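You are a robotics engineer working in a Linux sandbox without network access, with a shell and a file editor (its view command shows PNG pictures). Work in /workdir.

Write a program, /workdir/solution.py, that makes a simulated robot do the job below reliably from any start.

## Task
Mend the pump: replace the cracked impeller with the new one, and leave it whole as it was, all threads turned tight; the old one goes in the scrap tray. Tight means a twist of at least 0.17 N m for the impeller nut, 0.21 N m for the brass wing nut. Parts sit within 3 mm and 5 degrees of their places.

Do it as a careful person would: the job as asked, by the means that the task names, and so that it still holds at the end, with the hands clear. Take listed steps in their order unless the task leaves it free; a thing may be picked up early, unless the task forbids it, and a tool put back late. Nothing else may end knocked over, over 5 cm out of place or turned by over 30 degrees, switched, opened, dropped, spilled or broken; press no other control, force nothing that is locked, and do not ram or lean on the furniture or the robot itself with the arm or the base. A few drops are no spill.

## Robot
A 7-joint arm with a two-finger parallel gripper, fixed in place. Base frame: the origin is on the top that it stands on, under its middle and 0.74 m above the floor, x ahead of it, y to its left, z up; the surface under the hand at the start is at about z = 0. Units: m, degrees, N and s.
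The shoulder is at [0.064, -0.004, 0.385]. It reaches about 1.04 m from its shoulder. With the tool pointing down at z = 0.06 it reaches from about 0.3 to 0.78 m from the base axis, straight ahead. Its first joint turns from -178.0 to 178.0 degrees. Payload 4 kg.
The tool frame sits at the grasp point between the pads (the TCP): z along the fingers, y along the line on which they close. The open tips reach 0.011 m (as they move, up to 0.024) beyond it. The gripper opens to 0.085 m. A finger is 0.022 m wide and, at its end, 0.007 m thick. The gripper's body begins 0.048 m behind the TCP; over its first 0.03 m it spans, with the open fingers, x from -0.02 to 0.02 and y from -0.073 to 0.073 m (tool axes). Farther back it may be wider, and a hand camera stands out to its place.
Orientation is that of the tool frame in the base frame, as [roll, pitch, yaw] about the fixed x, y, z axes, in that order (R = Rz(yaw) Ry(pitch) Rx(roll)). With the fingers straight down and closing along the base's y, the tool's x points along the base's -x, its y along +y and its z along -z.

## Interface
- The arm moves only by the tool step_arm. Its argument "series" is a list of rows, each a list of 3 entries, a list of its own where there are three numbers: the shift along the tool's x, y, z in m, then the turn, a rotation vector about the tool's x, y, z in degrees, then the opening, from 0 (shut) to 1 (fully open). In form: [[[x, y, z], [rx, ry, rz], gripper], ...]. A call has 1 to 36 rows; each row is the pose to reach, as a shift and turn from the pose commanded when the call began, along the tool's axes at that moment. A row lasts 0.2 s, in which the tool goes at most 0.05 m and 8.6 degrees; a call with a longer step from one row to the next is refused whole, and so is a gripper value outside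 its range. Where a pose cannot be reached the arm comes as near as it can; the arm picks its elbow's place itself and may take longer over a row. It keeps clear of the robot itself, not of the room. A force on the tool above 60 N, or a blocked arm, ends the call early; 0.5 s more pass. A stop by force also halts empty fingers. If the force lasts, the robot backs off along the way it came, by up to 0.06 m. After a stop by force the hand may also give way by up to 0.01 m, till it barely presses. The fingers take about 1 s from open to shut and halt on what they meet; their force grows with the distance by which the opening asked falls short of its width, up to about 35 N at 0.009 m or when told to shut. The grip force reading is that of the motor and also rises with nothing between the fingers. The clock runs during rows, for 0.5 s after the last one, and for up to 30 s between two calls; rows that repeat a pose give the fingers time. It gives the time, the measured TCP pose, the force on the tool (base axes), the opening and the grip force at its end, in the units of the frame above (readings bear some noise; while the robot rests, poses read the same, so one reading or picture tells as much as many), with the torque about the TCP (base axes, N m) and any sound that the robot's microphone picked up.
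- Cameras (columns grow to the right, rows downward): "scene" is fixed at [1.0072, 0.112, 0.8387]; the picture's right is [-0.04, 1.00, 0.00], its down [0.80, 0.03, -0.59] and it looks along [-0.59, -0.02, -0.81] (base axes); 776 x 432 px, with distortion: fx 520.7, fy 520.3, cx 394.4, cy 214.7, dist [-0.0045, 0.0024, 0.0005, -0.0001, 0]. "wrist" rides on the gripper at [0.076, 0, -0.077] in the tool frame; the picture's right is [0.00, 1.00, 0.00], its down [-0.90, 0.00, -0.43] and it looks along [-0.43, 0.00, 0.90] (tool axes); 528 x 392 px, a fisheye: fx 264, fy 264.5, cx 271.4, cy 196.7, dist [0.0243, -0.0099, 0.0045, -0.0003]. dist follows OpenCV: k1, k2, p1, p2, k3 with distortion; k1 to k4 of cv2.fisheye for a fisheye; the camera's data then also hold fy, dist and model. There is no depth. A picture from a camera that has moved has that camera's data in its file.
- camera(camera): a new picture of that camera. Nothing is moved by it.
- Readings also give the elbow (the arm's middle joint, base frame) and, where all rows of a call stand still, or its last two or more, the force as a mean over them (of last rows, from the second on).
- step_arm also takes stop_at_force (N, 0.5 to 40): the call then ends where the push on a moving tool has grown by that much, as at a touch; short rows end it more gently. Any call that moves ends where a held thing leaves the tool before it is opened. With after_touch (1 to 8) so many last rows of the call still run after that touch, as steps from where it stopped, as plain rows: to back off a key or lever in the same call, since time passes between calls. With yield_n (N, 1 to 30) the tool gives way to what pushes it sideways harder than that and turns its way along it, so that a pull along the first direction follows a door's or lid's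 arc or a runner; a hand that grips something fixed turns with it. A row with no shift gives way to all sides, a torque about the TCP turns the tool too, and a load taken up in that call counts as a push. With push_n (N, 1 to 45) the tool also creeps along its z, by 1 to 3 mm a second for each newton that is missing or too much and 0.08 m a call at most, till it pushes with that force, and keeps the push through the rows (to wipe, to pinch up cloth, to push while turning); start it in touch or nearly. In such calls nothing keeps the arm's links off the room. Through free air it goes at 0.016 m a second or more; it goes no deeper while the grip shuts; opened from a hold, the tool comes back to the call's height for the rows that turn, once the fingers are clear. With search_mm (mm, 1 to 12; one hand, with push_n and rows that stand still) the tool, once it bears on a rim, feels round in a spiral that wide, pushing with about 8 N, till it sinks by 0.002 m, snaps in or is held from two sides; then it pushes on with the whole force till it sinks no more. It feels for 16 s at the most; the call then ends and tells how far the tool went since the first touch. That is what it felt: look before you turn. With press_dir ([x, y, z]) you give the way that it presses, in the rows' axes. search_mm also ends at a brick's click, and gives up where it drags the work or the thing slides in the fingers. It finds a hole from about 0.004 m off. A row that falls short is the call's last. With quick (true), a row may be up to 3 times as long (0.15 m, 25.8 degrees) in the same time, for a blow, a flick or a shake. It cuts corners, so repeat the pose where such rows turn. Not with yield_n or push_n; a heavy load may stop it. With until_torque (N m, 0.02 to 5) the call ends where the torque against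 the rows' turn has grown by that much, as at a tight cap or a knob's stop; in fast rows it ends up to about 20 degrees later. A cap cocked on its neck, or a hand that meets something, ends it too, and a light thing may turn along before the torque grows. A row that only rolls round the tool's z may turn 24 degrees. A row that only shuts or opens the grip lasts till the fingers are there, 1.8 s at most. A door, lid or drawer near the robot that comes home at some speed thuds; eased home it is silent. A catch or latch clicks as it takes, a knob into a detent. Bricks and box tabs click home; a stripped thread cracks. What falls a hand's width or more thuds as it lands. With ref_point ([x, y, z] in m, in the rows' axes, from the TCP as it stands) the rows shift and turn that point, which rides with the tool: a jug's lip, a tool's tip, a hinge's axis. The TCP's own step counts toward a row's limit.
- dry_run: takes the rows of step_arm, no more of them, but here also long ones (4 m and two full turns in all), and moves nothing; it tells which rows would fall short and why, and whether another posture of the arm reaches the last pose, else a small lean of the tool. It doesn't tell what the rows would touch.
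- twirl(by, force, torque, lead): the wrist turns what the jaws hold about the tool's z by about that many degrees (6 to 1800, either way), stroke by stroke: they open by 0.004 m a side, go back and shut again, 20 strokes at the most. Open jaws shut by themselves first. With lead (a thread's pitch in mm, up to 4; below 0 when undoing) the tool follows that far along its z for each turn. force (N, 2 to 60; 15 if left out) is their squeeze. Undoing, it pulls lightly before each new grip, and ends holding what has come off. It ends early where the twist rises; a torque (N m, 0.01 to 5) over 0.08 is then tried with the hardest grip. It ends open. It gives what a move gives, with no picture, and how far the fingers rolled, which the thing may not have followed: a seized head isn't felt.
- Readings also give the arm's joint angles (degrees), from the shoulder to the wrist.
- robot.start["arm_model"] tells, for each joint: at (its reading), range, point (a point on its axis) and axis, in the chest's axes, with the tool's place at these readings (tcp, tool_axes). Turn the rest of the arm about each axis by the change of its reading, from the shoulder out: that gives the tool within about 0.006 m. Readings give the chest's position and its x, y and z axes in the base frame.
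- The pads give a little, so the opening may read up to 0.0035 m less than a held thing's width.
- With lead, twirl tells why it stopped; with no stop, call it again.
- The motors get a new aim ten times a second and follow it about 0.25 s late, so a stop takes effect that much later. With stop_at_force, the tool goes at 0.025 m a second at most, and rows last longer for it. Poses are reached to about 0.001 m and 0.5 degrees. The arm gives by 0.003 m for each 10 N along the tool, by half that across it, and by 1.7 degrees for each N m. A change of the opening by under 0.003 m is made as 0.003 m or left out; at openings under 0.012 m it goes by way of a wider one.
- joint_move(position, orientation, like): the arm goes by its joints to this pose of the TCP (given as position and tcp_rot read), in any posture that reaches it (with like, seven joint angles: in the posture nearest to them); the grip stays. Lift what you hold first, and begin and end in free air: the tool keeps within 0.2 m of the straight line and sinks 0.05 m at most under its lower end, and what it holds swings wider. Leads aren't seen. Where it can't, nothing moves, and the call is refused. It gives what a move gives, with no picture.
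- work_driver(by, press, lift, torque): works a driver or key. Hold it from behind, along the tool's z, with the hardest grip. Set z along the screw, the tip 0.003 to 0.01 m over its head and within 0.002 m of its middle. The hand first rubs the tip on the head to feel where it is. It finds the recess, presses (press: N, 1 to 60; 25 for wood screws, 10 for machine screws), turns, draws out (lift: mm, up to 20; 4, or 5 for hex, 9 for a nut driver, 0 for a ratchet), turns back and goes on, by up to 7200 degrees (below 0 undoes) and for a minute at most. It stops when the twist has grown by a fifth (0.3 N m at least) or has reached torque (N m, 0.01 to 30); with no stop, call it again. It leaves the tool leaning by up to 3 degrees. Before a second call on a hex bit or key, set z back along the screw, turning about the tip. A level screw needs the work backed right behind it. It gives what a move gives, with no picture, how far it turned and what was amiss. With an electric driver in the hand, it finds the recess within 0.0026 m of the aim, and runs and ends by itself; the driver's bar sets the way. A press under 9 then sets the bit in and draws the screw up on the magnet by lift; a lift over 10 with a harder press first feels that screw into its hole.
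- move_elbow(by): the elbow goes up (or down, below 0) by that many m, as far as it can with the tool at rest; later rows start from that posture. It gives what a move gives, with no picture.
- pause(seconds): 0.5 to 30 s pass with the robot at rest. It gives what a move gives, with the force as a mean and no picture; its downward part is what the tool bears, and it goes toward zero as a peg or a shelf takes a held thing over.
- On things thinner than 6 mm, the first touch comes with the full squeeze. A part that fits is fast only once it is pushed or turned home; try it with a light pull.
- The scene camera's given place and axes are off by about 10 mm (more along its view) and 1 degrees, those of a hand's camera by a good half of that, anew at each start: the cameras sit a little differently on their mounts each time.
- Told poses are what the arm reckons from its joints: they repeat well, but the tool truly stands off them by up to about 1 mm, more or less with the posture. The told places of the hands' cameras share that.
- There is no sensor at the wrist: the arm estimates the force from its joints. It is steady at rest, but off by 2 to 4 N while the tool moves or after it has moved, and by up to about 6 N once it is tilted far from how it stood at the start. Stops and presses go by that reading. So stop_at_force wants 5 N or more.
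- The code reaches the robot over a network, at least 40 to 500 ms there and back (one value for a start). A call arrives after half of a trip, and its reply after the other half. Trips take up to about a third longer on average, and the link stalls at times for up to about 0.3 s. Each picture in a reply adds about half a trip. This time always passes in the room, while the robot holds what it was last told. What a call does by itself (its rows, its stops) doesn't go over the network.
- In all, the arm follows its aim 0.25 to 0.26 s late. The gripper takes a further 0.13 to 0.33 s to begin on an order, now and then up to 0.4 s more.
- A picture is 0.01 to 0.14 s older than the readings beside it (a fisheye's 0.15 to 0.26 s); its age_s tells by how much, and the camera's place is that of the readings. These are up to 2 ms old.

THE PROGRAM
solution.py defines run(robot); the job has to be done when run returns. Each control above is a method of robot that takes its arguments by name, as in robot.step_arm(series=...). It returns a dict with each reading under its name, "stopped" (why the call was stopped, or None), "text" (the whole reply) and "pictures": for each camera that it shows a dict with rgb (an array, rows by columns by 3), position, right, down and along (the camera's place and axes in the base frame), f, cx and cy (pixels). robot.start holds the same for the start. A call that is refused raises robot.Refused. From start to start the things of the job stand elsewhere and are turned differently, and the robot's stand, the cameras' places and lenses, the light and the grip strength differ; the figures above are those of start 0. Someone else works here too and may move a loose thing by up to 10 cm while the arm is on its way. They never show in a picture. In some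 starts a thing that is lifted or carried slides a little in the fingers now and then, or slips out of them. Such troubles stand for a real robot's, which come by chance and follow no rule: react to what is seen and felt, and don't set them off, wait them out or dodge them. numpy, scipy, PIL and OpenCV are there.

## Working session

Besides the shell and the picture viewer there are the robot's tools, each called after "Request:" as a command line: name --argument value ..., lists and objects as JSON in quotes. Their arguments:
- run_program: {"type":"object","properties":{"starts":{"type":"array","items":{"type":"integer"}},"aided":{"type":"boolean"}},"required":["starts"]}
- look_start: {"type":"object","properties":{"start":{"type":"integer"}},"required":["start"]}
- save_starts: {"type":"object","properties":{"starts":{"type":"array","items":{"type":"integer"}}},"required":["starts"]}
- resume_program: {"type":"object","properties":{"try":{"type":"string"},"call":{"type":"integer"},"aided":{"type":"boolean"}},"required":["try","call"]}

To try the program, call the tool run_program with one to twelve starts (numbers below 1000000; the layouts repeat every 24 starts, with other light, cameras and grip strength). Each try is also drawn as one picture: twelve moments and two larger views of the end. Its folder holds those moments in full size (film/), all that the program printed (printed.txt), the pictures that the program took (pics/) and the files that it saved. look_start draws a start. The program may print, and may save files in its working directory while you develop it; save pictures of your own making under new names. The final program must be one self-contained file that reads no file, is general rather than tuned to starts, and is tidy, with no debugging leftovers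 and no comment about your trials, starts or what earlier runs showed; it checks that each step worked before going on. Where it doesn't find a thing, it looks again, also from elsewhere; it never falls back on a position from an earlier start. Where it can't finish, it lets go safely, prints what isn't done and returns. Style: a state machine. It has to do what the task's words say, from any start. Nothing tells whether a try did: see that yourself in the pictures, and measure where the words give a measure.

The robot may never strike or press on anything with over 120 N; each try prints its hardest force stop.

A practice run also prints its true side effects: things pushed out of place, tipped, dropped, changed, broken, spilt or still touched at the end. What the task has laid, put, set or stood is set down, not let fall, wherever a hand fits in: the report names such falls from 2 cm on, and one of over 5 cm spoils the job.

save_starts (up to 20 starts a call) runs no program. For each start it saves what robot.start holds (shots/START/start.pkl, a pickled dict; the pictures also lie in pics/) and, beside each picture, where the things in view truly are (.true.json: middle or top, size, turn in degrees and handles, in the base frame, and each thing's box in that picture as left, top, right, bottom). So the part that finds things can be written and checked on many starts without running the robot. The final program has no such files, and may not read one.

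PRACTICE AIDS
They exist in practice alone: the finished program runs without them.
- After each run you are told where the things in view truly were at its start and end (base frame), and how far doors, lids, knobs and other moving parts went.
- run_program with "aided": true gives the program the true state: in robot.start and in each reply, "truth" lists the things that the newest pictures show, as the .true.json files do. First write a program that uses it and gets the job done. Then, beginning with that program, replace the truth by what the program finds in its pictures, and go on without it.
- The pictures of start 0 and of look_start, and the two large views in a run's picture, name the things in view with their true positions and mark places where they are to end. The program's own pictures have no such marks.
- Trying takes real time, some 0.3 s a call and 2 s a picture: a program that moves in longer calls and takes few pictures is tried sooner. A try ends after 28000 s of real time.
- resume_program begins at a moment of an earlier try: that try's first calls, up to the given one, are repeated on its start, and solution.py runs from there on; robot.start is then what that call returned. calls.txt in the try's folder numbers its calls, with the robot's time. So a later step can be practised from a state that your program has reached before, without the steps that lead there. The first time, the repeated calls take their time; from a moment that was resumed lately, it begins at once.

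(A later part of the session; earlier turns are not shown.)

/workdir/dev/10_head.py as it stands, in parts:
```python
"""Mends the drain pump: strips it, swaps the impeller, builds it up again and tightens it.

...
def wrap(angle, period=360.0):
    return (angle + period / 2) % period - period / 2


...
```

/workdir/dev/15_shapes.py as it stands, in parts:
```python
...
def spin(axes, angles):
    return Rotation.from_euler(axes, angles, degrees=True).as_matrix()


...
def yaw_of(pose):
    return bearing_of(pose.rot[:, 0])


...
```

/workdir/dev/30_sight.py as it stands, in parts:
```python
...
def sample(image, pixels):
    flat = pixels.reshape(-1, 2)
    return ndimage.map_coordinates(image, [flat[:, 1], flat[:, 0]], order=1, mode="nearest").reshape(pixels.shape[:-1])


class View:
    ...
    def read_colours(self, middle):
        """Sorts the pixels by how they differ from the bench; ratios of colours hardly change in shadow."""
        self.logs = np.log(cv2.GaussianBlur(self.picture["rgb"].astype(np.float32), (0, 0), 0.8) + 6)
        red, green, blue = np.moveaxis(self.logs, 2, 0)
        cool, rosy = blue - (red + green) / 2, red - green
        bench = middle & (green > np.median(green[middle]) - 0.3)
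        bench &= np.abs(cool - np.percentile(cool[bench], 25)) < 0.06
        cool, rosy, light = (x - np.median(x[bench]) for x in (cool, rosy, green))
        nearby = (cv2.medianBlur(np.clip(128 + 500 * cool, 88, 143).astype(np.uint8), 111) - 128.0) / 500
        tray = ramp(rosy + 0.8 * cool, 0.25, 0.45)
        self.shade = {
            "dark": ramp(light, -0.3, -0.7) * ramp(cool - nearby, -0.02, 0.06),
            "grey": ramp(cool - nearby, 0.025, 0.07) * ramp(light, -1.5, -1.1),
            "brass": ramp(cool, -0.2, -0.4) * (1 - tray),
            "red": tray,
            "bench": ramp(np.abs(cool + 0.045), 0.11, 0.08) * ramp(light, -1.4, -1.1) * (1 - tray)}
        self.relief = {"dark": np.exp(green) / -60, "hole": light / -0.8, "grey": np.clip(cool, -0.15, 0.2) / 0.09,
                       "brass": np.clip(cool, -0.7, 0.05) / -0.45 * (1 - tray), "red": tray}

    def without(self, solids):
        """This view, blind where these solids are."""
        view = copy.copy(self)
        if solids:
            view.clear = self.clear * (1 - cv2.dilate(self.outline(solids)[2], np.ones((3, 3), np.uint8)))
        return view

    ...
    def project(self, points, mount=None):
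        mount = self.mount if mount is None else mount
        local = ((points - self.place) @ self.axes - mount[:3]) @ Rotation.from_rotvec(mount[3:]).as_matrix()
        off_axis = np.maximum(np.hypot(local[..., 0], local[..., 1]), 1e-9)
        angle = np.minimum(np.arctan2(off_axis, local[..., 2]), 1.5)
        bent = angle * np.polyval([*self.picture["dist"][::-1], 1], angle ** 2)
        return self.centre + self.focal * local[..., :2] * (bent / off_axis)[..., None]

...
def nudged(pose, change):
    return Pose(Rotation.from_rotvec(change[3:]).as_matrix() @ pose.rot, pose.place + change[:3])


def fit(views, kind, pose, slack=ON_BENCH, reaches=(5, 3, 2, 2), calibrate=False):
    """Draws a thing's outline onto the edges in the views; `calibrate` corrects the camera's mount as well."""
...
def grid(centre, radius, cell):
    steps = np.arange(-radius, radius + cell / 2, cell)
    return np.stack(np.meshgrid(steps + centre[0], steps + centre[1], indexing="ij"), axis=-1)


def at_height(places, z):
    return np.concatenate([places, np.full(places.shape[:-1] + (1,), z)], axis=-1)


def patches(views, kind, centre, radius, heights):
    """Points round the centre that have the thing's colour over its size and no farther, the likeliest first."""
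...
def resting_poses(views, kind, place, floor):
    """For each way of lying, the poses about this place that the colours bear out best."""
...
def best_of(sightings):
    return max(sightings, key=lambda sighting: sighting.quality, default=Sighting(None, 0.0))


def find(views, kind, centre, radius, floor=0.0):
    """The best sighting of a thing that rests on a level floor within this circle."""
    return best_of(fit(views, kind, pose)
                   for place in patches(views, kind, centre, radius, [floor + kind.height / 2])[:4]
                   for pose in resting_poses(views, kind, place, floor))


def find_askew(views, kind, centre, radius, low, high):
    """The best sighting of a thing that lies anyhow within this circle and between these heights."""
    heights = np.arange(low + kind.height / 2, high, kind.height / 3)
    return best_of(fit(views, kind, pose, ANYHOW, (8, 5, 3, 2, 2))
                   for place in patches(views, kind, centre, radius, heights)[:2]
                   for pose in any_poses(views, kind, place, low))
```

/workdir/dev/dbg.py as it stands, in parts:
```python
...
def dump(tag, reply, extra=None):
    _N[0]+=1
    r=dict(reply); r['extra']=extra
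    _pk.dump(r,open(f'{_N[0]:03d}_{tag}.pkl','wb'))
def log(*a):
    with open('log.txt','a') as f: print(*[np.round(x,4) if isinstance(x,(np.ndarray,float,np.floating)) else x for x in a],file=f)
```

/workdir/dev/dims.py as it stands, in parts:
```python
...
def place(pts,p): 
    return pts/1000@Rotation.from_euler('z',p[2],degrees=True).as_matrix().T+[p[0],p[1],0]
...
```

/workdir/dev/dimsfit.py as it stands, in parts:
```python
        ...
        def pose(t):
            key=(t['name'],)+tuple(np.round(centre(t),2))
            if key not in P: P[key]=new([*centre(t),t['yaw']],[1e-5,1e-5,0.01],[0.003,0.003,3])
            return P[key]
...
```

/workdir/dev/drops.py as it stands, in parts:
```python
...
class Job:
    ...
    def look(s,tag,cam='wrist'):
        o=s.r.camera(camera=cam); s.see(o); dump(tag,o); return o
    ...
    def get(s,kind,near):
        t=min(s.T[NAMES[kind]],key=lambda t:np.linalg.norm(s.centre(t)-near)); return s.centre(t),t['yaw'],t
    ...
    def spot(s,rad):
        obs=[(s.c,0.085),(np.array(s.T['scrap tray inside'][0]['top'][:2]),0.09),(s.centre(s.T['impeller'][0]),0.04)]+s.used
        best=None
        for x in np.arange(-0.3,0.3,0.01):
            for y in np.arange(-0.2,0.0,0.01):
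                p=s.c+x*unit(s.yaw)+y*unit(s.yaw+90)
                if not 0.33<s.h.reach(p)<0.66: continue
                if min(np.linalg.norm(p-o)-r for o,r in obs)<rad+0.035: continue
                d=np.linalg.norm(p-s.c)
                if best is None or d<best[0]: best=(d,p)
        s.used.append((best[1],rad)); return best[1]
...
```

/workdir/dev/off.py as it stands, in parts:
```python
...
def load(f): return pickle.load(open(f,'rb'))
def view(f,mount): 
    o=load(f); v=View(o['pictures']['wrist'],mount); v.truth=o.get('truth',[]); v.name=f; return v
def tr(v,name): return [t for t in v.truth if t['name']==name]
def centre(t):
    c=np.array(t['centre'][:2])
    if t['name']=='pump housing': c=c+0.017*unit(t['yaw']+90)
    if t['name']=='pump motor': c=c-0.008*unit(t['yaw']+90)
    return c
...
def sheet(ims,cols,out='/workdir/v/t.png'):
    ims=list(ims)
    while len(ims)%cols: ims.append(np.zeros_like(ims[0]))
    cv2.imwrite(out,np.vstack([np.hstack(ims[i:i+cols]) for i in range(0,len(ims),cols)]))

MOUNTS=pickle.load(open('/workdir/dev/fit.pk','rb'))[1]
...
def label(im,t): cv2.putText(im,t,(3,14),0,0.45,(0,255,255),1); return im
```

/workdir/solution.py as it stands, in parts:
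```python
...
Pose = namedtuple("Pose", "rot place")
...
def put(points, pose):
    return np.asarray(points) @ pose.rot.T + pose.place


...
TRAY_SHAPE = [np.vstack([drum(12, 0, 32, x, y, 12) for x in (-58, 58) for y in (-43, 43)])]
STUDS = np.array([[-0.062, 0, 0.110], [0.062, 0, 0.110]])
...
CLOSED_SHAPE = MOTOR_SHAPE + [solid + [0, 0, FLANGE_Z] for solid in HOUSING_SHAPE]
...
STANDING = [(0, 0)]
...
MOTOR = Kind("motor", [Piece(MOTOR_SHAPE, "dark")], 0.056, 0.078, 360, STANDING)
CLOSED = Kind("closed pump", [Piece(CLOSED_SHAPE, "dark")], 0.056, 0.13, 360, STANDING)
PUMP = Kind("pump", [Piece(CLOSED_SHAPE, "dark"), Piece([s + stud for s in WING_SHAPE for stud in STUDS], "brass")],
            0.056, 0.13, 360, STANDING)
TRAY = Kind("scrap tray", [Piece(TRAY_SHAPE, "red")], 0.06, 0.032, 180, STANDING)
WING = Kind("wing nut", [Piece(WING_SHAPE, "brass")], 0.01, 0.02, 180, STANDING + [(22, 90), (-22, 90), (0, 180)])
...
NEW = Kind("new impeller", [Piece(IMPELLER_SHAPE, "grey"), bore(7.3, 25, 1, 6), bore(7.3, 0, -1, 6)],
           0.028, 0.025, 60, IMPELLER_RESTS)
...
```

View /workdir/v/a.png

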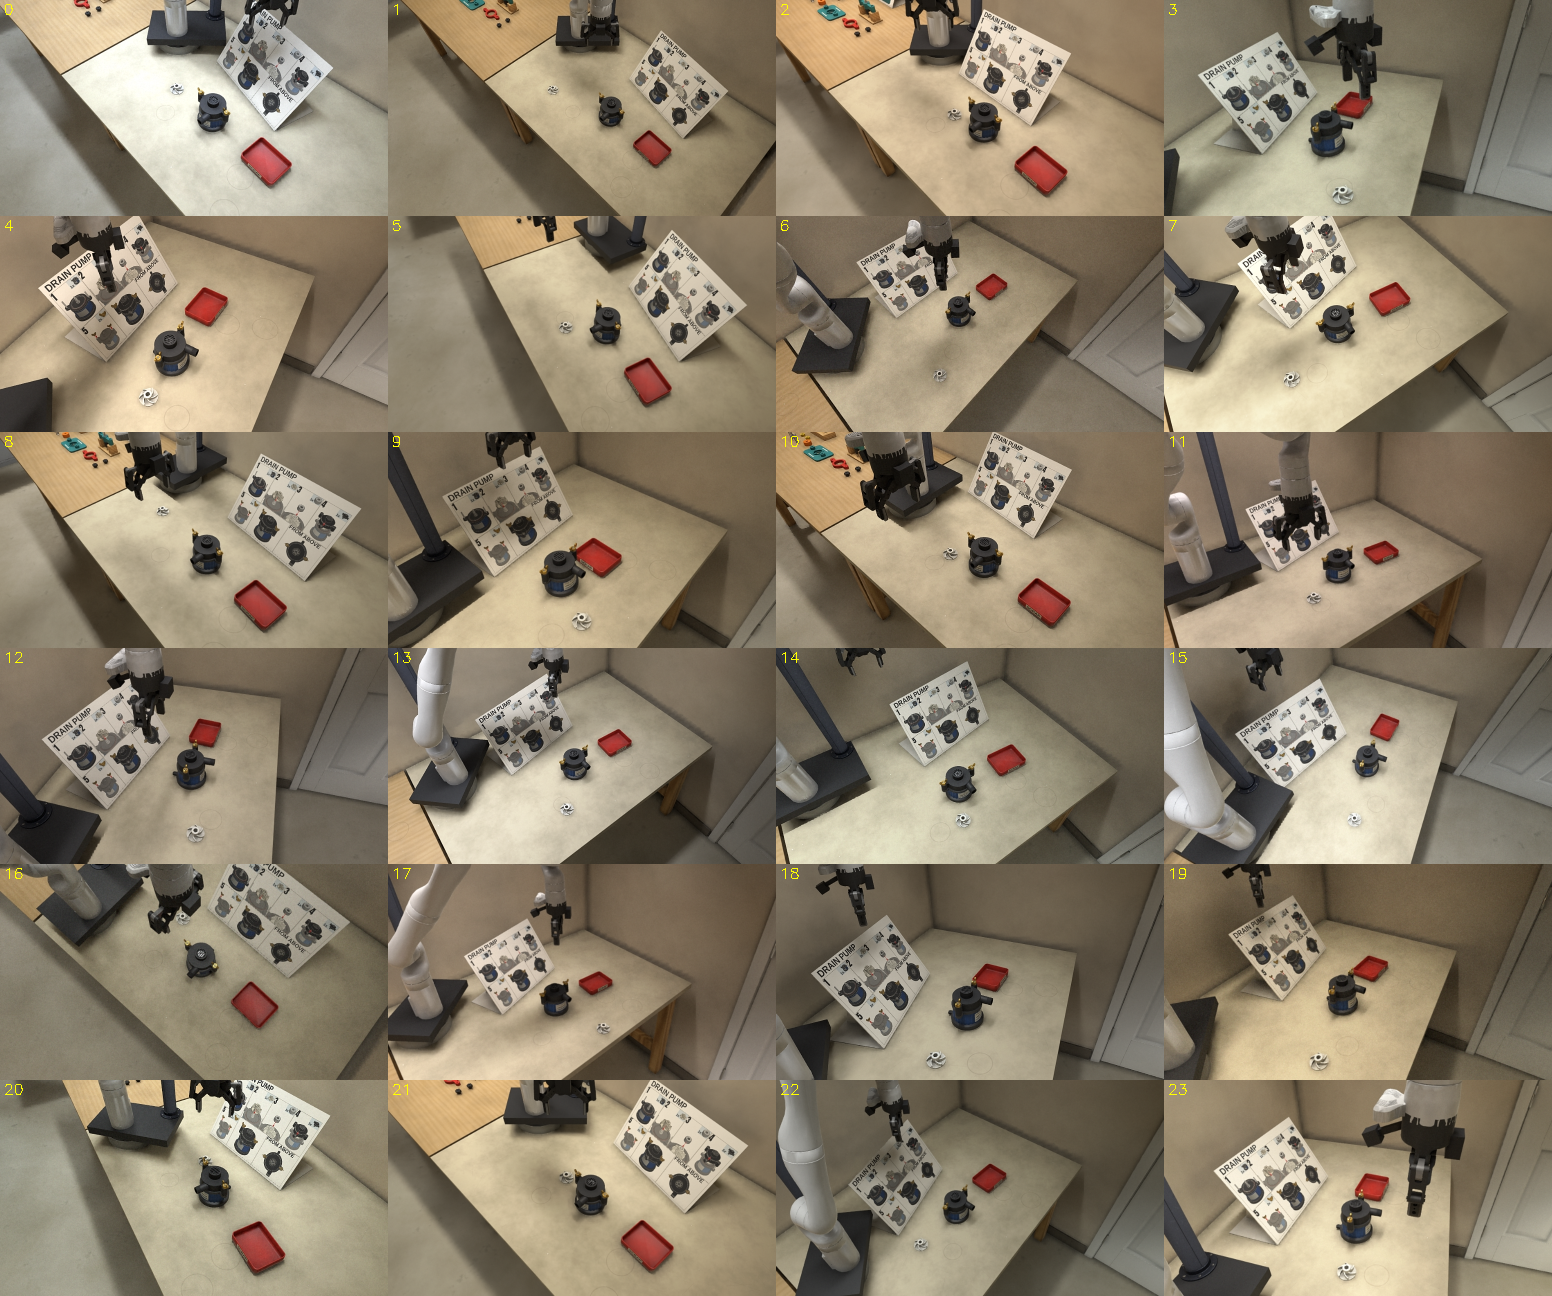

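```bash
cd /workdir
cat > dev/t_cal.py <<'E'
exec(open('/workdir/dev/off.py').read())
out={}
for d in sorted(glob.glob('runs/021_start*')+glob.glob('runs/022_start*')+glob.glob('runs/020_start*')):
    fs=sorted(glob.glob(d+'/*_cal.pkl'))
    if len(fs)<6: continue
    m=np.zeros(6); vs=[view(f,m) for f in fs[:6]]
    ts=[t for v in vs for t in tr(v,'pump motor')]; t=ts[0]; c=centre(t); t0=time.time()
    s=find(vs[:1],PUMP,c+[0.05,0.03],0.3); t1=time.time()
    a='first (%.0f %.0f) %.0f q%.2f'%(*((s.pose.place[:2]-c)*1000),wrap(yaw_of(s.pose)-t['yaw']),s.quality)
    high=[vs[0],vs[1],vs[5]]
    s=fit(high,PUMP,s.pose,reaches=(12,8,5,3),calibrate=True)
    s=fit(vs,PUMP,s.pose,reaches=(8,5,3,2,2),calibrate=True)
    print(d[5:],a,'final (%.1f %.1f) %.1f q%.2f'%(*((s.pose.place[:2]-c)*1000),wrap(yaw_of(s.pose)-t['yaw']),s.quality),np.round(m*1000,1), np.round((m-MOUNTS[d])*1000,1) if d in MOUNTS else '', '%.1f %.1f'%(t1-t0,time.time()-t1))
    out[d]=(m,s.pose.rot,s.pose.place)
pickle.dump(out,open('dev/cal.pk','wb'))
E
python3 dev/t_cal.py
```

```text
021_start12 first (-6 7) 105 q0.33 final (0.2 -0.7) 105.4 q0.28 [ 4.9  1.8  1.2 -4.6  9.7 13.3] [ 0.3 -0.  -0.3 -0.1 -2.6  8.4] 0.5 0.3
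021_start16 first (-0 4) 180 q0.32 final (-1.4 0.3) 179.7 q0.51 [-1.3 -1.7  8.7 -9.9 14.  10.7] [ 0.2 -0.  -0.5 -0.7 -1.8  4.5] 0.6 0.4
021_start17 first (4 -0) 105 q0.30 final (-0.1 -0.8) 105.7 q0.27 [-1.5  1.7  1.3 -3.7  0.9  8.2] [ 0.1  0.1 -0.4  0.7 -0.2  0.6] 1.2 0.4
021_start20 first (-5 2) 180 q0.44 final (0.3 -0.1) 179.7 q0.46 [ 2.2 -0.6 -0.8 -2.2 10.3  2.3] [-0.1  0.3 -0.7  0.6 -0.1  2.7] 0.5 0.3
021_start22 first (7 -2) 102 q0.18 final (-0.0 0.4) 105.5 q0.26 [ -6.7   4.1  -9.6  -1.9   2.5 -12.6] [-0.1  0.  -0.1  0.2  0.8 -0.5] 1.1 0.3
021_start4 first (-2 7) 104 q0.29 final (1.3 -0.6) 104.9 q0.25 [ 4.7 -1.5  0.6 -6.3  9.2  5.5] [-0.3  0.6  0.   2.3  1.7 -0.4] 0.8 0.4
021_start5 first (1 -10) -0 q0.57 final (0.1 -1.0) 0.0 q0.66 [-5.7 -4.8  0.1  7.6  4.3 -0.3] [-0.2  0.1 -0.3  0.2  1.1 -0.2] 0.6 0.4
021_start6 first (12 3) 105 q0.21 final (-0.1 -0.6) 104.7 q0.26 [  2.6   3.7  13.3 -11.   -5.3   5.7] [-0.   0.1  0.1  0.5  0.2  0.5] 0.8 0.3
021_start8 first (-4 -0) 104 q0.32 final (-0.8 -1.0) 105.3 q0.27 [ 2.  -2.8  0.7  2.4 -8.4 -4.5] [ 0.2  0.3  0.1  1.3 -0.9  0.1] 0.7 0.3
021_start9 first (-0 5) 0 q0.61 final (1.2 1.0) -0.6 q0.64 [ -1.2   0.   -2.3 -11.4  10.2  18.7] [-0.1 -0.  -0.4 -0.5 -0.8  6.6] 0.6 0.4
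022_start100 first (-4 -5) 105 q0.27 final (-0.4 -0.0) 104.3 q0.25 [  2.3  -3.   -1.2   7.5 -15.3  13.4]  1.1 0.4
022_start101 first (5 -4) 1 q0.52 final (0.5 -0.4) -0.4 q0.66 [ -1.8   0.9  -6.2   1.6 -14.2  13.3]  0.6 0.3
022_start102 first (1 3) 0 q0.61 final (-1.7 0.4) 0.1 q0.67 [ 2.8  4.9  3.2  6.  -4.8 -1.6]  0.7 0.4
022_start103 first (-7 -0) -0 q0.64 final (1.3 -1.1) 0.3 q0.68 [ 0.2 -7.1 -4.   0.3 12.1 -8.3]  1.5 0.8
022_start105 first (2 -6) 104 q0.27 final (1.1 -0.2) 105.0 q0.27 [-6.9 -2.3 -6.   3.7  9.   0.2]  0.6 0.4
022_start106 first (-2 -9) 103 q0.27 final (-0.3 -0.4) 103.9 q0.26 [-5.4 -2.3 -5.9 -8.  -9.4  0.3]  0.4 0.6
022_start107 first (5 -1) 0 q0.61 final (0.3 1.1) 0.2 q0.67 [-3.5 -1.8 -0.8 -6.4 -2.7 -1.9]  0.3 0.4
022_start109 first (16 1) 104 q0.21 final (0.0 0.4) 104.8 q0.27 [  0.2   3.3  22.6 -10.1  -3.8  -4.5]  1.0 0.4
022_start110 first (-4 4) 104 q0.32 final (-0.4 -0.4) 105.1 q0.27 [ 8.1  2.1 -2.6 -1.1 -8.4  4.4]  0.2 0.3
022_start113 first (-6 2) 0 q0.61 final (-1.0 1.0) 0.1 q0.68 [ 2.5 -5.  -5.7 -5.6 -1.5  7.6]  0.8 0.3
022_start114 first (1 1) 104 q0.31 final (0.0 -0.2) 105.7 q0.27 [ 0.6 -1.1  1.8 -5.8  3.5 -8.6]  0.5 0.3
```

```bash
cd /workdir && python3 - <<'E'
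s=open('dev/30_sight.py').read()
old=s[s.index('def find(views'):s.index('def find_askew')]
new='''def turned(kind, pose, angle):
    """The pose, turned about the vertical through the thing's middle."""
    middle, rot = put([0, 0, kind.height / 2], pose), spin("z", angle)
    return Pose(rot @ pose.rot, middle + rot @ (pose.place - middle))


def find(views, kind, centre, radius, floor=0.0):
    """The best sighting of a thing that rests on a level floor within this circle."""
    best = best_of(fit(views, kind, pose)
                   for place in patches(views, kind, centre, radius, [floor + kind.height / 2])[:4]
                   for pose in resting_poses(views, kind, place, floor))
    if best.pose is None:
        return best
    period = kind.period if abs(best.pose.rot[2, 2]) > 0.99 else 360
    return best_of([best] + [fit(views, kind, turned(kind, best.pose, angle), reaches=(8, 5, 3, 2, 2))
                             for angle in range(0, period * (period > 90), 20)])


'''
s=s.replace(old,new)
open('dev/30_sight.py','w').write(s)
E
python3 dev/t_cal.py
```

```text
021_start12 first (-6 7) -0 q0.64 final (0.1 -0.7) -0.6 q0.72 [ 4.8  2.1  1.1 -4.   9.9 14.7] [ 0.2  0.2 -0.4  0.4 -2.4  9.8] 1.1 0.4
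021_start16 first (1 5) -0 q0.43 final (-1.4 0.3) -0.0 q0.67 [-1.6 -1.7  8.7 -9.8 15.6  7.9] [-0.  -0.  -0.5 -0.7 -0.2  1.8] 1.0 0.3
021_start17 first (4 -0) 0 q0.63 final (-0.1 -0.8) -0.1 q0.68 [-1.5  1.8  1.1 -3.8  0.9  9.8] [ 0.   0.1 -0.5  0.6 -0.3  2.2] 1.3 0.3
021_start20 first (-5 2) -0 q0.60 final (0.3 -0.1) -0.2 q0.62 [ 2.2 -0.7 -0.9 -2.6 10.9  0. ] [-0.1  0.2 -0.8  0.2  0.5  0.4] 1.2 0.4
021_start22 first (5 -5) -0 q0.36 final (-0.1 0.4) 0.5 q0.66 [ -6.7   4.1  -9.8  -2.1   2.2 -12.7] [-0.1  0.1 -0.3  0.   0.5 -0.7] 1.7 0.4
021_start4 first (-2 7) 0 q0.61 final (1.3 -0.6) 0.1 q0.66 [ 4.7 -1.8 -0.  -7.7  9.2  4.5] [-0.3  0.3 -0.6  0.9  1.8 -1.4] 2.0 0.3
021_start5 first (1 -10) -0 q0.57 final (0.1 -1.0) 0.0 q0.66 [-5.7 -4.8  0.1  7.6  4.3 -0.3] [-0.2  0.1 -0.3  0.2  1.1 -0.2] 1.1 0.4
021_start6 first (10 5) -0 q0.38 final (-0.2 -0.5) -0.1 q0.70 [  2.5   3.8  13.1 -11.   -4.7   3.5] [-0.1  0.1 -0.1  0.6  0.8 -1.6] 1.4 0.3
021_start8 first (-4 0) -1 q0.61 final (-0.9 -0.9) -0.4 q0.68 [ 1.8 -3.1  0.3  1.1 -7.2 -5. ] [-0.1  0.  -0.3 -0.1  0.3 -0.4] 1.2 0.3
021_start9 first (-0 5) 0 q0.61 final (1.2 1.0) -0.6 q0.64 [ -1.2   0.   -2.3 -11.4  10.2  18.7] [-0.1 -0.  -0.4 -0.5 -0.8  6.6] 1.2 0.7
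022_start100 first (-4 -4) 1 q0.55 final (-0.3 -0.0) -0.7 q0.63 [  2.5  -3.2  -1.6   6.4 -16.6  16. ]  1.4 0.5
022_start101 first (5 -4) 1 q0.52 final (0.5 -0.4) -0.4 q0.66 [ -1.8   0.9  -6.2   1.6 -14.2  13.3]  1.3 0.3
022_start102 first (1 3) 0 q0.61 final (-1.7 0.4) 0.1 q0.67 [ 2.8  4.9  3.2  6.  -4.8 -1.6]  1.2 0.3
022_start103 first (-7 -0) -0 q0.64 final (1.3 -1.1) 0.3 q0.68 [ 0.2 -7.1 -4.   0.3 12.1 -8.3]  1.6 0.5
022_start105 first (2 -6) -0 q0.60 final (1.1 -0.2) -0.0 q0.64 [-6.9 -2.6 -6.4  2.7  8.8  1.1]  1.8 0.4
022_start106 first (-2 -9) -0 q0.54 final (-0.3 -0.4) -0.2 q0.65 [-5.5 -2.4 -6.3 -8.6 -8.9 -2. ]  1.0 0.3
022_start107 first (5 -1) 0 q0.61 final (0.3 1.1) 0.2 q0.67 [-3.5 -1.8 -0.8 -6.4 -2.7 -1.9]  1.6 0.8
022_start109 first (16 2) -2 q0.31 final (-0.0 0.4) 0.1 q0.66 [ 0.3  3.6 22.4 -9.3 -4.3 -3.9]  1.6 0.4
022_start110 first (-5 4) 0 q0.58 final (-0.5 -0.4) -0.2 q0.66 [ 7.9  1.9 -3.  -1.8 -7.8  4.2]  1.1 0.4
022_start113 first (-6 2) 0 q0.61 final (-1.0 1.0) 0.1 q0.68 [ 2.5 -5.  -5.7 -5.6 -1.5  7.6]  3.1 0.4
022_start114 first (1 2) -1 q0.62 final (-0.0 -0.2) 0.0 q0.68 [ 0.5 -1.1  1.6 -6.2  4.2 -8.8]  1.2 0.4
```

```bash
cd /workdir && cat >> dev/off.py <<'E'
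CAL={d:(m,Pose(r,p)) for d,(m,r,p) in pickle.load(open('/workdir/dev/cal.pk','rb')).items()}
MOUNTS={d:m for d,(m,p) in CAL.items()}
E
cat > dev/t_bare.py <<'E'
exec(open('/workdir/dev/off.py').read())
ims=[]
for d,(m,pump) in list(CAL.items()):
    vs=[view(f,m.copy()) for f in sorted(glob.glob(d+'/*_cal.pkl'))[:6]]
    tray=find(vs,TRAY,pump.place,0.4); new=find(vs,NEW,pump.place,0.42)
    T={t['name']:t for v in vs for t in v.truth}
    tt=T.get('scrap tray inside'); tn=T['impeller']
    print(d[5:],'tray',np.round((tray.pose.place[:2]-tt['top'][:2])*1000),round(wrap(yaw_of(tray.pose)-tt.get('yaw',0),180)),'q%.2f'%tray.quality,'new',np.round((new.pose.place[:2]-tn['centre'][:2])*1000),'q%.2f'%new.quality)
    solids=[put(s,pump) for s in CLOSED_SHAPE]+[put(s,tray.pose) for s in TRAY_SHAPE]
    cells=at_height(grid(pump.place,0.45,0.01),0)
    sh=0;seen=0
    for v in vs:
        v=v.without(solids); px=v.project(cells); c=sample(v.clear,px); sh=sh+c*sample(v.shade['bench'],px); seen=seen+c
    b=sh/(seen+1e-3)
    im=np.dstack([b*255,b*255,np.where(seen<0.5,255,b*255)]).astype(np.uint8)[::-1,::-1]
    ims.append(label(cv2.resize(im,(228,228),interpolation=cv2.INTER_NEAREST),d[9:]))
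sheet(ims,7)
E
python3 dev/t_bare.py
```

```text
021_start12 tray [3. 6.] 0 q0.56 new [-2. -4.] q0.76
021_start16 tray [ 3. -1.] 0 q0.44 new [-3.  2.] q0.71
021_start17 tray [4. 4.] 1 q0.54 new [ 1. -2.] q0.78
021_start20 tray [7. 3.] -1 q0.49 new [-2. -0.] q0.80
021_start22 tray [2. 8.] 2 q0.45 new [-1. -2.] q0.67
021_start4 tray [5. 5.] 1 q0.46 new [ 0. -1.] q0.57
021_start5 tray [1. 4.] 0 q0.52 new [ 1. -2.] q0.68
021_start6 tray [4. 4.] 1 q0.62 new [-2. -4.] q0.58
021_start8 tray [ 5. -3.] 0 q0.55 new [-4.  2.] q0.59
021_start9 tray [4. 4.] -1 q0.28 new [ 2. -1.] q0.75
022_start100 tray [5. 4.] 0 q0.44 new [-3.  0.] q0.58
022_start101 tray [3. 6.] 0 q0.51 new [ 1. -2.] q0.75
022_start102 tray [2. 6.] 2 q0.47 new [-3. -4.] q0.63
022_start103 tray [4. 4.] 0 q0.48 new [ 1. -4.] q0.63
022_start105 tray [3. 3.] -1 q0.29 new [ 3. -1.] q0.82
022_start106 tray [7. 1.] 1 q0.40 new [-2. -0.] q0.70
022_start107 tray [-2.  8.] 1 q0.44 new [ 2. -1.] q0.74
022_start109 tray [4. 7.] 2 q0.50 new [-0. -2.] q0.75
022_start110 tray [1. 6.] 0 q0.52 new [ 0. -1.] q0.74
022_start113 tray [4. 5.] 0 q0.50 new [-0.  0.] q0.78
022_start114 tray [4. 5.] 1 q0.49 new [-2. -1.] q0.69
```

View /workdir/v/t.png

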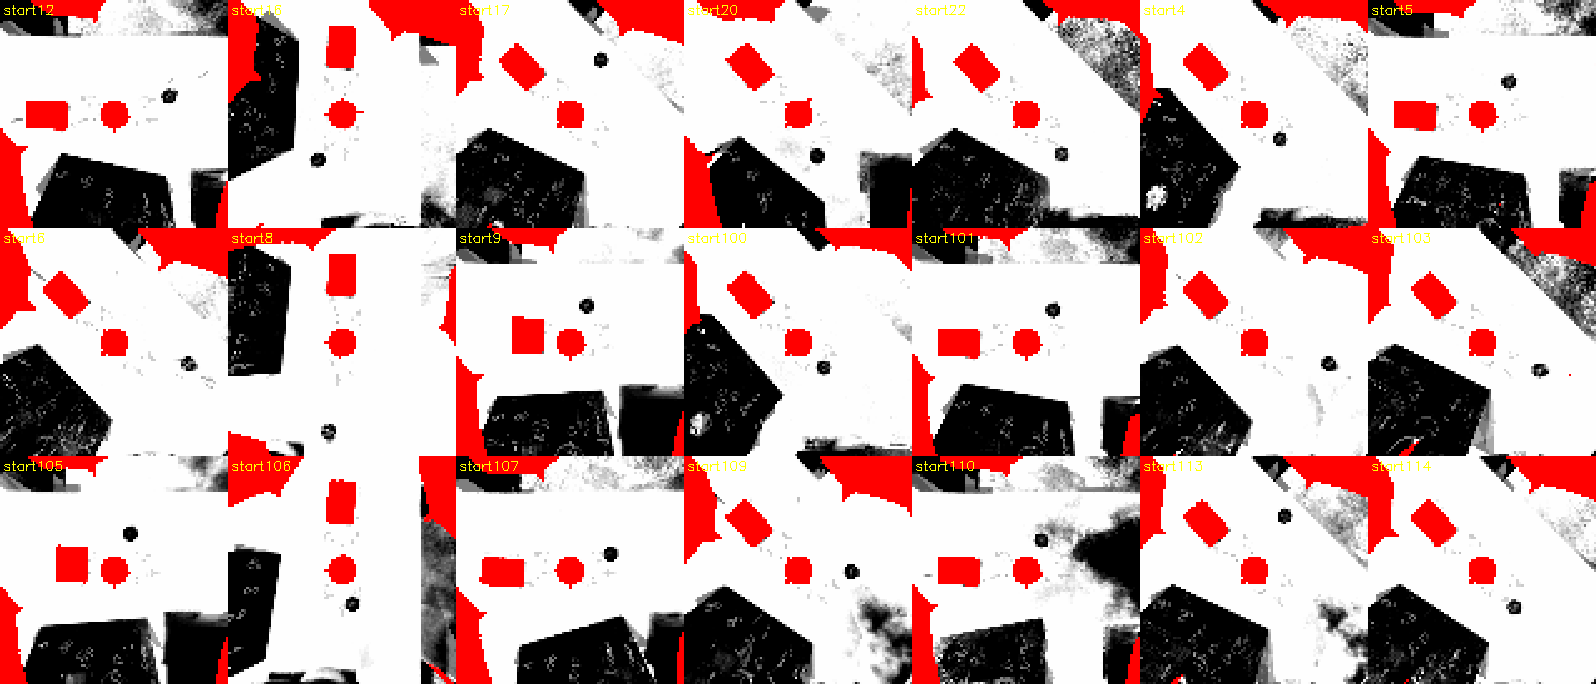

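```bash
cd /workdir && cat > /tmp/a.py <<'E'
exec(open('/workdir/dev/off.py').read())
ims=[]
for d,k in (('runs/022_start110',0),('runs/022_start110',1),('runs/022_start109',0)):
    v=view(sorted(glob.glob(d+'/*_cal.pkl'))[k],MOUNTS[d]); ims+= [v.picture['rgb'][...,::-1].copy(), (np.dstack([v.shade['grey'],v.shade['bench']*0.6,v.shade['dark']])*255*v.clear[...,None]).astype(np.uint8)]
sheet(ims,2)
E
python3 /tmp/a.py
```

```text
(no output)
```

View /workdir/v/t.png

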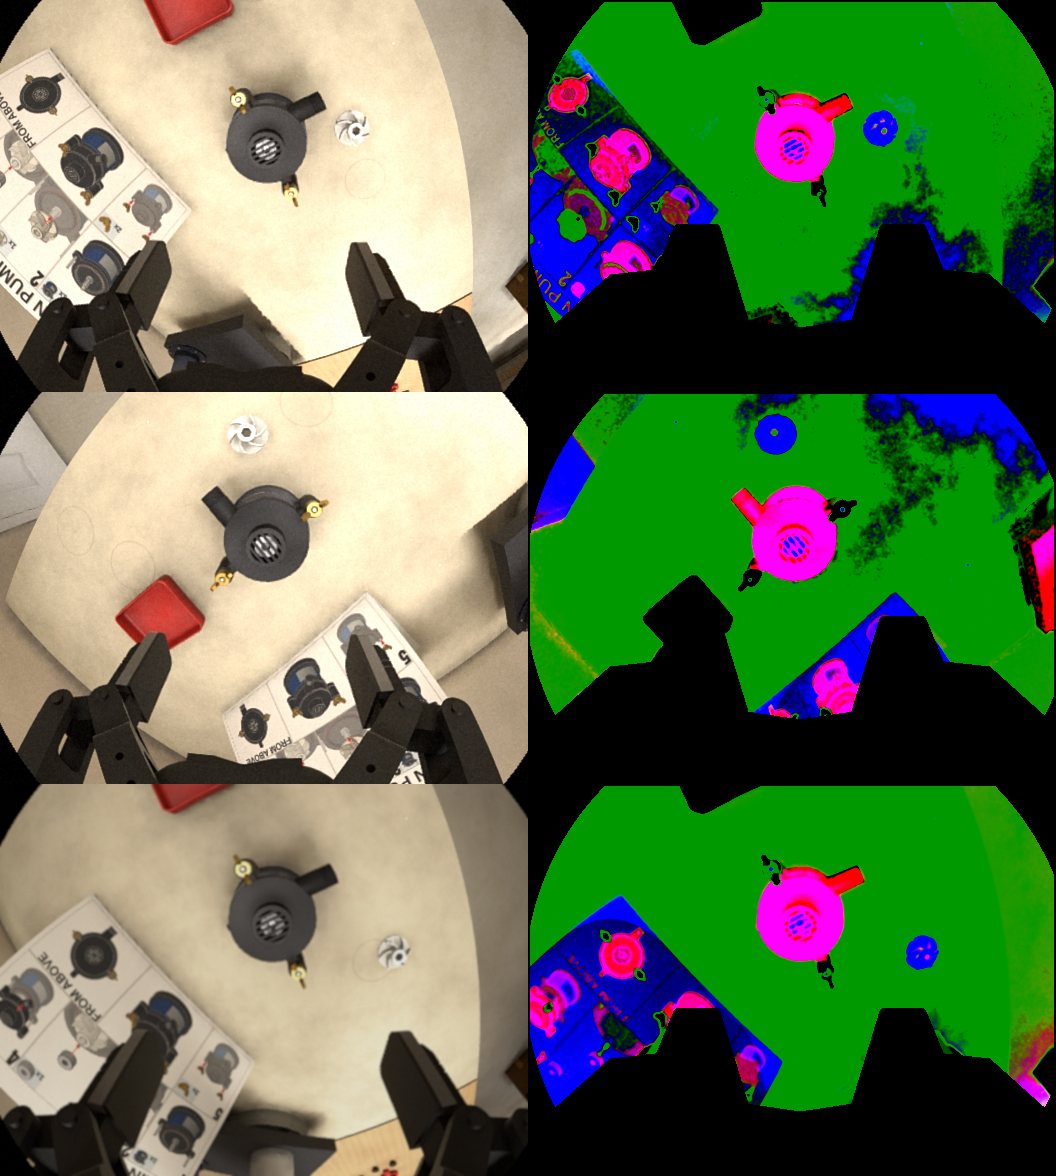

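```bash
cd /workdir && cat > /tmp/a.py <<'E'
exec(open('/workdir/dev/off.py').read())
d='runs/022_start110'
v=view(sorted(glob.glob(d+'/*_cal.pkl'))[1],MOUNTS[d]); im=cv2.blur(v.picture['rgb'].astype(np.float32),(5,5))
for p in [(150,150),(300,60),(350,60),(400,40),(440,20),(247,30),(257,45),(330,230)]: 
    r,g,b=np.log(im[p[1],p[0]]+6); print(p,im[p[1],p[0]].round(),round(b-(r+g)/2,3))
for d in MOUNTS:
    s=[]
    for f in sorted(glob.glob(d+'/*.pkl'))[2:60:3]:
        o=load(f)['pictures']
        if 'wrist' in o: s.append(((o['wrist']['rgb'][20:220,100:440]>=250).sum(2)>=2).mean())
    print(d[5:],np.round(np.mean(s),2),np.round(np.max(s),2),end=' | ')
E
python3 /tmp/a.py
```

```text
(150, 150) [247. 221. 184.] -0.234
(300, 60) [253. 231. 194.] -0.215
(350, 60) [254. 248. 209.] -0.178
(400, 40) [254. 254. 216.] -0.157
(440, 20) [254. 254. 229.] -0.1
(247, 30) [246. 240. 227.] -0.065
(257, 45) [227. 217. 201.] -0.097
(330, 230) [214. 196. 167.] -0.196
021_start12 0.0 0.0 | 021_start16 0.0 0.0 | 021_start17 0.0 0.0 | 021_start20 0.0 0.03 | 021_start22 0.0 0.0 | 021_start4 0.0 0.0 | 021_start5 0.0 0.0 | 021_start6 0.0 0.0 | 021_start8 0.0 0.0 | 021_start9 0.0 0.0 | 022_start100 0.0 0.0 | 022_start101 0.0 0.0 | 022_start102 0.0 0.0 | 022_start103 0.0 0.0 | 022_start105 0.0 0.0 | 022_start106 0.0 0.0 | 022_start107 0.0 0.01 | 022_start109 0.0 0.0 | 022_start110 0.04 0.19 | 022_start113 0.0 0.0 | 022_start114 0.0 0.0 | 
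```

```bash
cd /workdir && python3 - <<'E'
s=open('dev/30_sight.py').read()
s=s.replace('''        red, green, blue = np.moveaxis(self.logs, 2, 0)
''','''        red, green, blue = np.moveaxis(self.logs, 2, 0)
        red = np.where(red > np.log(254), np.maximum(red, green + np.median((red - green)[middle])), red)  # burnt out
''')
open('dev/30_sight.py','w').write(s)
E
cat > dev/t_pump.py <<'E'
exec(open('/workdir/dev/off.py').read())
for d,(m,pump) in list(CAL.items())[::2]:
    out=[]
    for f in sorted(glob.glob(d+'/*_pump_*.pkl')):
        v=view(f,m.copy()); kind=CLOSED if 'closed' in f else MOTOR
        s=fit([v],kind,nudged(pump,np.array([.002,-.001,0,0,0,.03])))
        out.append('%s(%.1f %.1f %.1f q%.2f)'%(f.split('pump_')[1][:3],*((s.pose.place-pump.place)[:2]*1000),wrap(yaw_of(s.pose)-yaw_of(pump)),s.quality))
    print(d[9:],' '.join(out))
    vs=[view(f,m.copy()) for f in sorted(glob.glob(d+'/*_cal.pkl'))]; vs=[vs[2],vs[4]]
    out=[]
    for stud in put(STUDS,pump):
      for z in (0.11,0.116):
        s=find(vs,WING._replace(rests=STANDING),stud,0.012,z)
        s2=fit(vs,WING,s.pose,np.array([.01,.01,.01,0,0,.2]))
        out.append('(%.1f %.1f %.1f q%.2f z%.1f q%.2f)'%(*((s.pose.place-stud)[:2]*1000),wrap(yaw_of(s.pose)-yaw_of(pump),180),s.quality,s2.pose.place[2]*1000,s2.quality))
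    print('     wings',*out)
E
python3 dev/t_pump.py
```

```text
start12 clo(-0.1 0.0 0.1 q0.76) clo(0.0 0.3 0.0 q0.89) old(0.1 0.6 0.1 q0.59) old(0.3 0.0 -0.0 q0.62) bar(0.0 0.5 0.0 q0.75) new(0.1 0.1 0.0 q0.68) new(-0.3 0.4 -0.1 q0.63) clo(0.1 0.6 0.2 q0.90) clo(0.2 0.7 0.1 q0.83) clo(0.4 0.9 0.2 q0.72)
     wings (0.0 0.1 0.3 q0.79 z109.2 q0.83) (1.9 0.3 0.5 q0.38 z109.2 q0.83) (-0.1 0.0 -1.6 q0.78 z109.2 q0.81) (-2.8 -1.3 -4.0 q0.34 z109.2 q0.80)
start17 clo(0.4 0.1 0.1 q0.77) clo(0.2 0.1 0.0 q0.86) old(0.5 0.0 0.1 q0.64) old(0.2 0.0 0.1 q0.63) bar(0.4 -0.1 0.0 q0.77) new(0.2 0.1 0.1 q0.69) new(0.4 0.2 0.0 q0.66) clo(1.0 0.3 -0.0 q0.89) clo(1.0 0.0 0.1 q0.83) clo(0.8 -0.0 0.0 q0.72)
     wings (-0.1 0.3 0.5 q0.73 z108.9 q0.80) (1.6 -0.9 0.0 q0.32 z108.9 q0.80) (-0.4 0.2 -1.2 q0.79 z109.3 q0.82) (-3.1 1.0 -4.9 q0.28 z109.3 q0.81)
start22 
     wings (0.0 -0.1 -0.0 q0.81 z109.4 q0.83) (2.1 -1.7 -3.3 q0.29 z109.4 q0.83) (-0.1 -0.1 -0.4 q0.80 z109.5 q0.81) (-3.9 0.1 -3.4 q0.27 z109.5 q0.81)
start5 clo(0.3 0.1 0.1 q0.74) clo(0.5 -0.1 0.0 q0.84) old(0.6 -0.1 0.0 q0.67) old(0.5 -0.0 -0.0 q0.66) bar(0.1 0.3 0.0 q0.78) new(0.5 -0.0 -0.0 q0.68) new(-0.0 0.3 -0.1 q0.71) clo(0.1 0.6 -0.0 q0.89) clo(0.0 0.7 -0.2 q0.81) clo(0.2 0.7 -0.0 q0.69)
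     wings (0.1 0.3 -0.0 q0.78 z109.5 q0.79) (2.6 0.4 -1.7 q0.45 z109.5 q0.79) (-0.0 -0.0 -0.5 q0.80 z109.5 q0.82) (2.4 -5.2 1.7 q0.26 z109.5 q0.81)
start8 clo(-0.2 0.1 0.1 q0.74) clo(0.2 -0.0 -0.1 q0.85)
     wings (0.2 0.2 1.1 q0.77 z109.6 q0.77) (0.2 -1.9 -0.5 q0.50 z109.6 q0.77) (-0.1 0.5 -1.5 q0.78 z109.5 q0.80) (-1.0 2.9 -5.7 q0.29 z109.5 q0.80)
start100 clo(0.1 0.0 0.1 q0.74) clo(-0.1 0.0 -0.0 q0.85) old(0.0 -0.1 0.0 q0.66) old(-0.3 -0.1 -0.1 q0.68) bar(0.0 -0.2 -0.0 q0.76)
     wings (0.2 0.2 -0.1 q0.79 z109.4 q0.83) (1.8 -1.4 -4.4 q0.30 z109.5 q0.82) (0.2 -0.1 -2.3 q0.68 z109.2 q0.71) (-2.6 -4.2 22.1 q0.32 z109.5 q0.65)
start102 clo(-0.4 -0.1 0.2 q0.75) clo(-0.0 -0.1 -0.1 q0.85) old(-0.0 -0.5 -0.1 q0.62) old(0.3 -0.3 -0.1 q0.60) bar(0.2 -0.4 -0.1 q0.77)
     wings (0.2 0.2 0.5 q0.74 z109.4 q0.75) (1.2 -1.1 -4.1 q0.34 z109.5 q0.75) (0.2 0.1 -2.6 q0.76 z109.2 q0.78) (-2.3 0.8 -5.7 q0.31 z109.2 q0.79)
start105 clo(0.0 -0.3 0.1 q0.76) clo(0.0 -0.2 -0.1 q0.87) old(0.2 0.0 -0.0 q0.70) old(0.1 0.1 -0.0 q0.68) bar(0.3 0.1 -0.0 q0.75)
     wings (-0.1 0.0 0.8 q0.69 z108.2 q0.77) (2.1 0.1 -1.7 q0.38 z108.3 q0.78) (-0.4 0.6 -1.5 q0.52 z111.3 q0.56) (-2.7 -1.0 -4.7 q0.34 z111.3 q0.56)
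start107 clo(-0.1 -0.4 0.1 q0.73) clo(0.0 -0.4 0.0 q0.78) old(-0.0 -0.3 0.1 q0.67) old(0.1 -0.3 0.1 q0.68) bar(0.1 -0.5 0.0 q0.77)
     wings (-0.4 0.2 2.9 q0.63 z108.4 q0.75) (2.2 0.1 -4.0 q0.30 z108.5 q0.75) (-0.2 0.2 -2.7 q0.69 z109.0 q0.74) (1.4 -4.9 54.7 q0.23 z116.2 q0.23)
start110 clo(-0.1 -0.0 0.1 q0.75) clo(-0.1 0.3 -0.0 q0.88) old(0.0 -0.1 -0.1 q0.59) old(-0.1 -0.0 -0.1 q0.61) bar(0.3 -0.1 -0.0 q0.76)
     wings (-0.2 0.2 1.8 q0.80 z109.4 q0.80) (1.6 0.2 1.5 q0.42 z109.4 q0.80) (-0.3 -0.1 -1.6 q0.76 z109.1 q0.79) (-2.9 -1.1 -3.9 q0.35 z109.1 q0.79)
start114 clo(-0.1 0.1 0.1 q0.77) clo(0.3 0.2 -0.0 q0.86) old(0.2 0.1 -0.1 q0.65) old(0.0 -0.1 -0.0 q0.65) bar(0.3 -0.1 -0.0 q0.78)
     wings (-0.1 0.2 2.3 q0.77 z108.9 q0.79) (1.4 -1.5 -2.5 q0.41 z109.0 q0.78) (-0.1 0.2 -2.0 q0.79 z109.2 q0.82) (-3.1 1.1 -4.8 q0.28 z109.2 q0.83)
```

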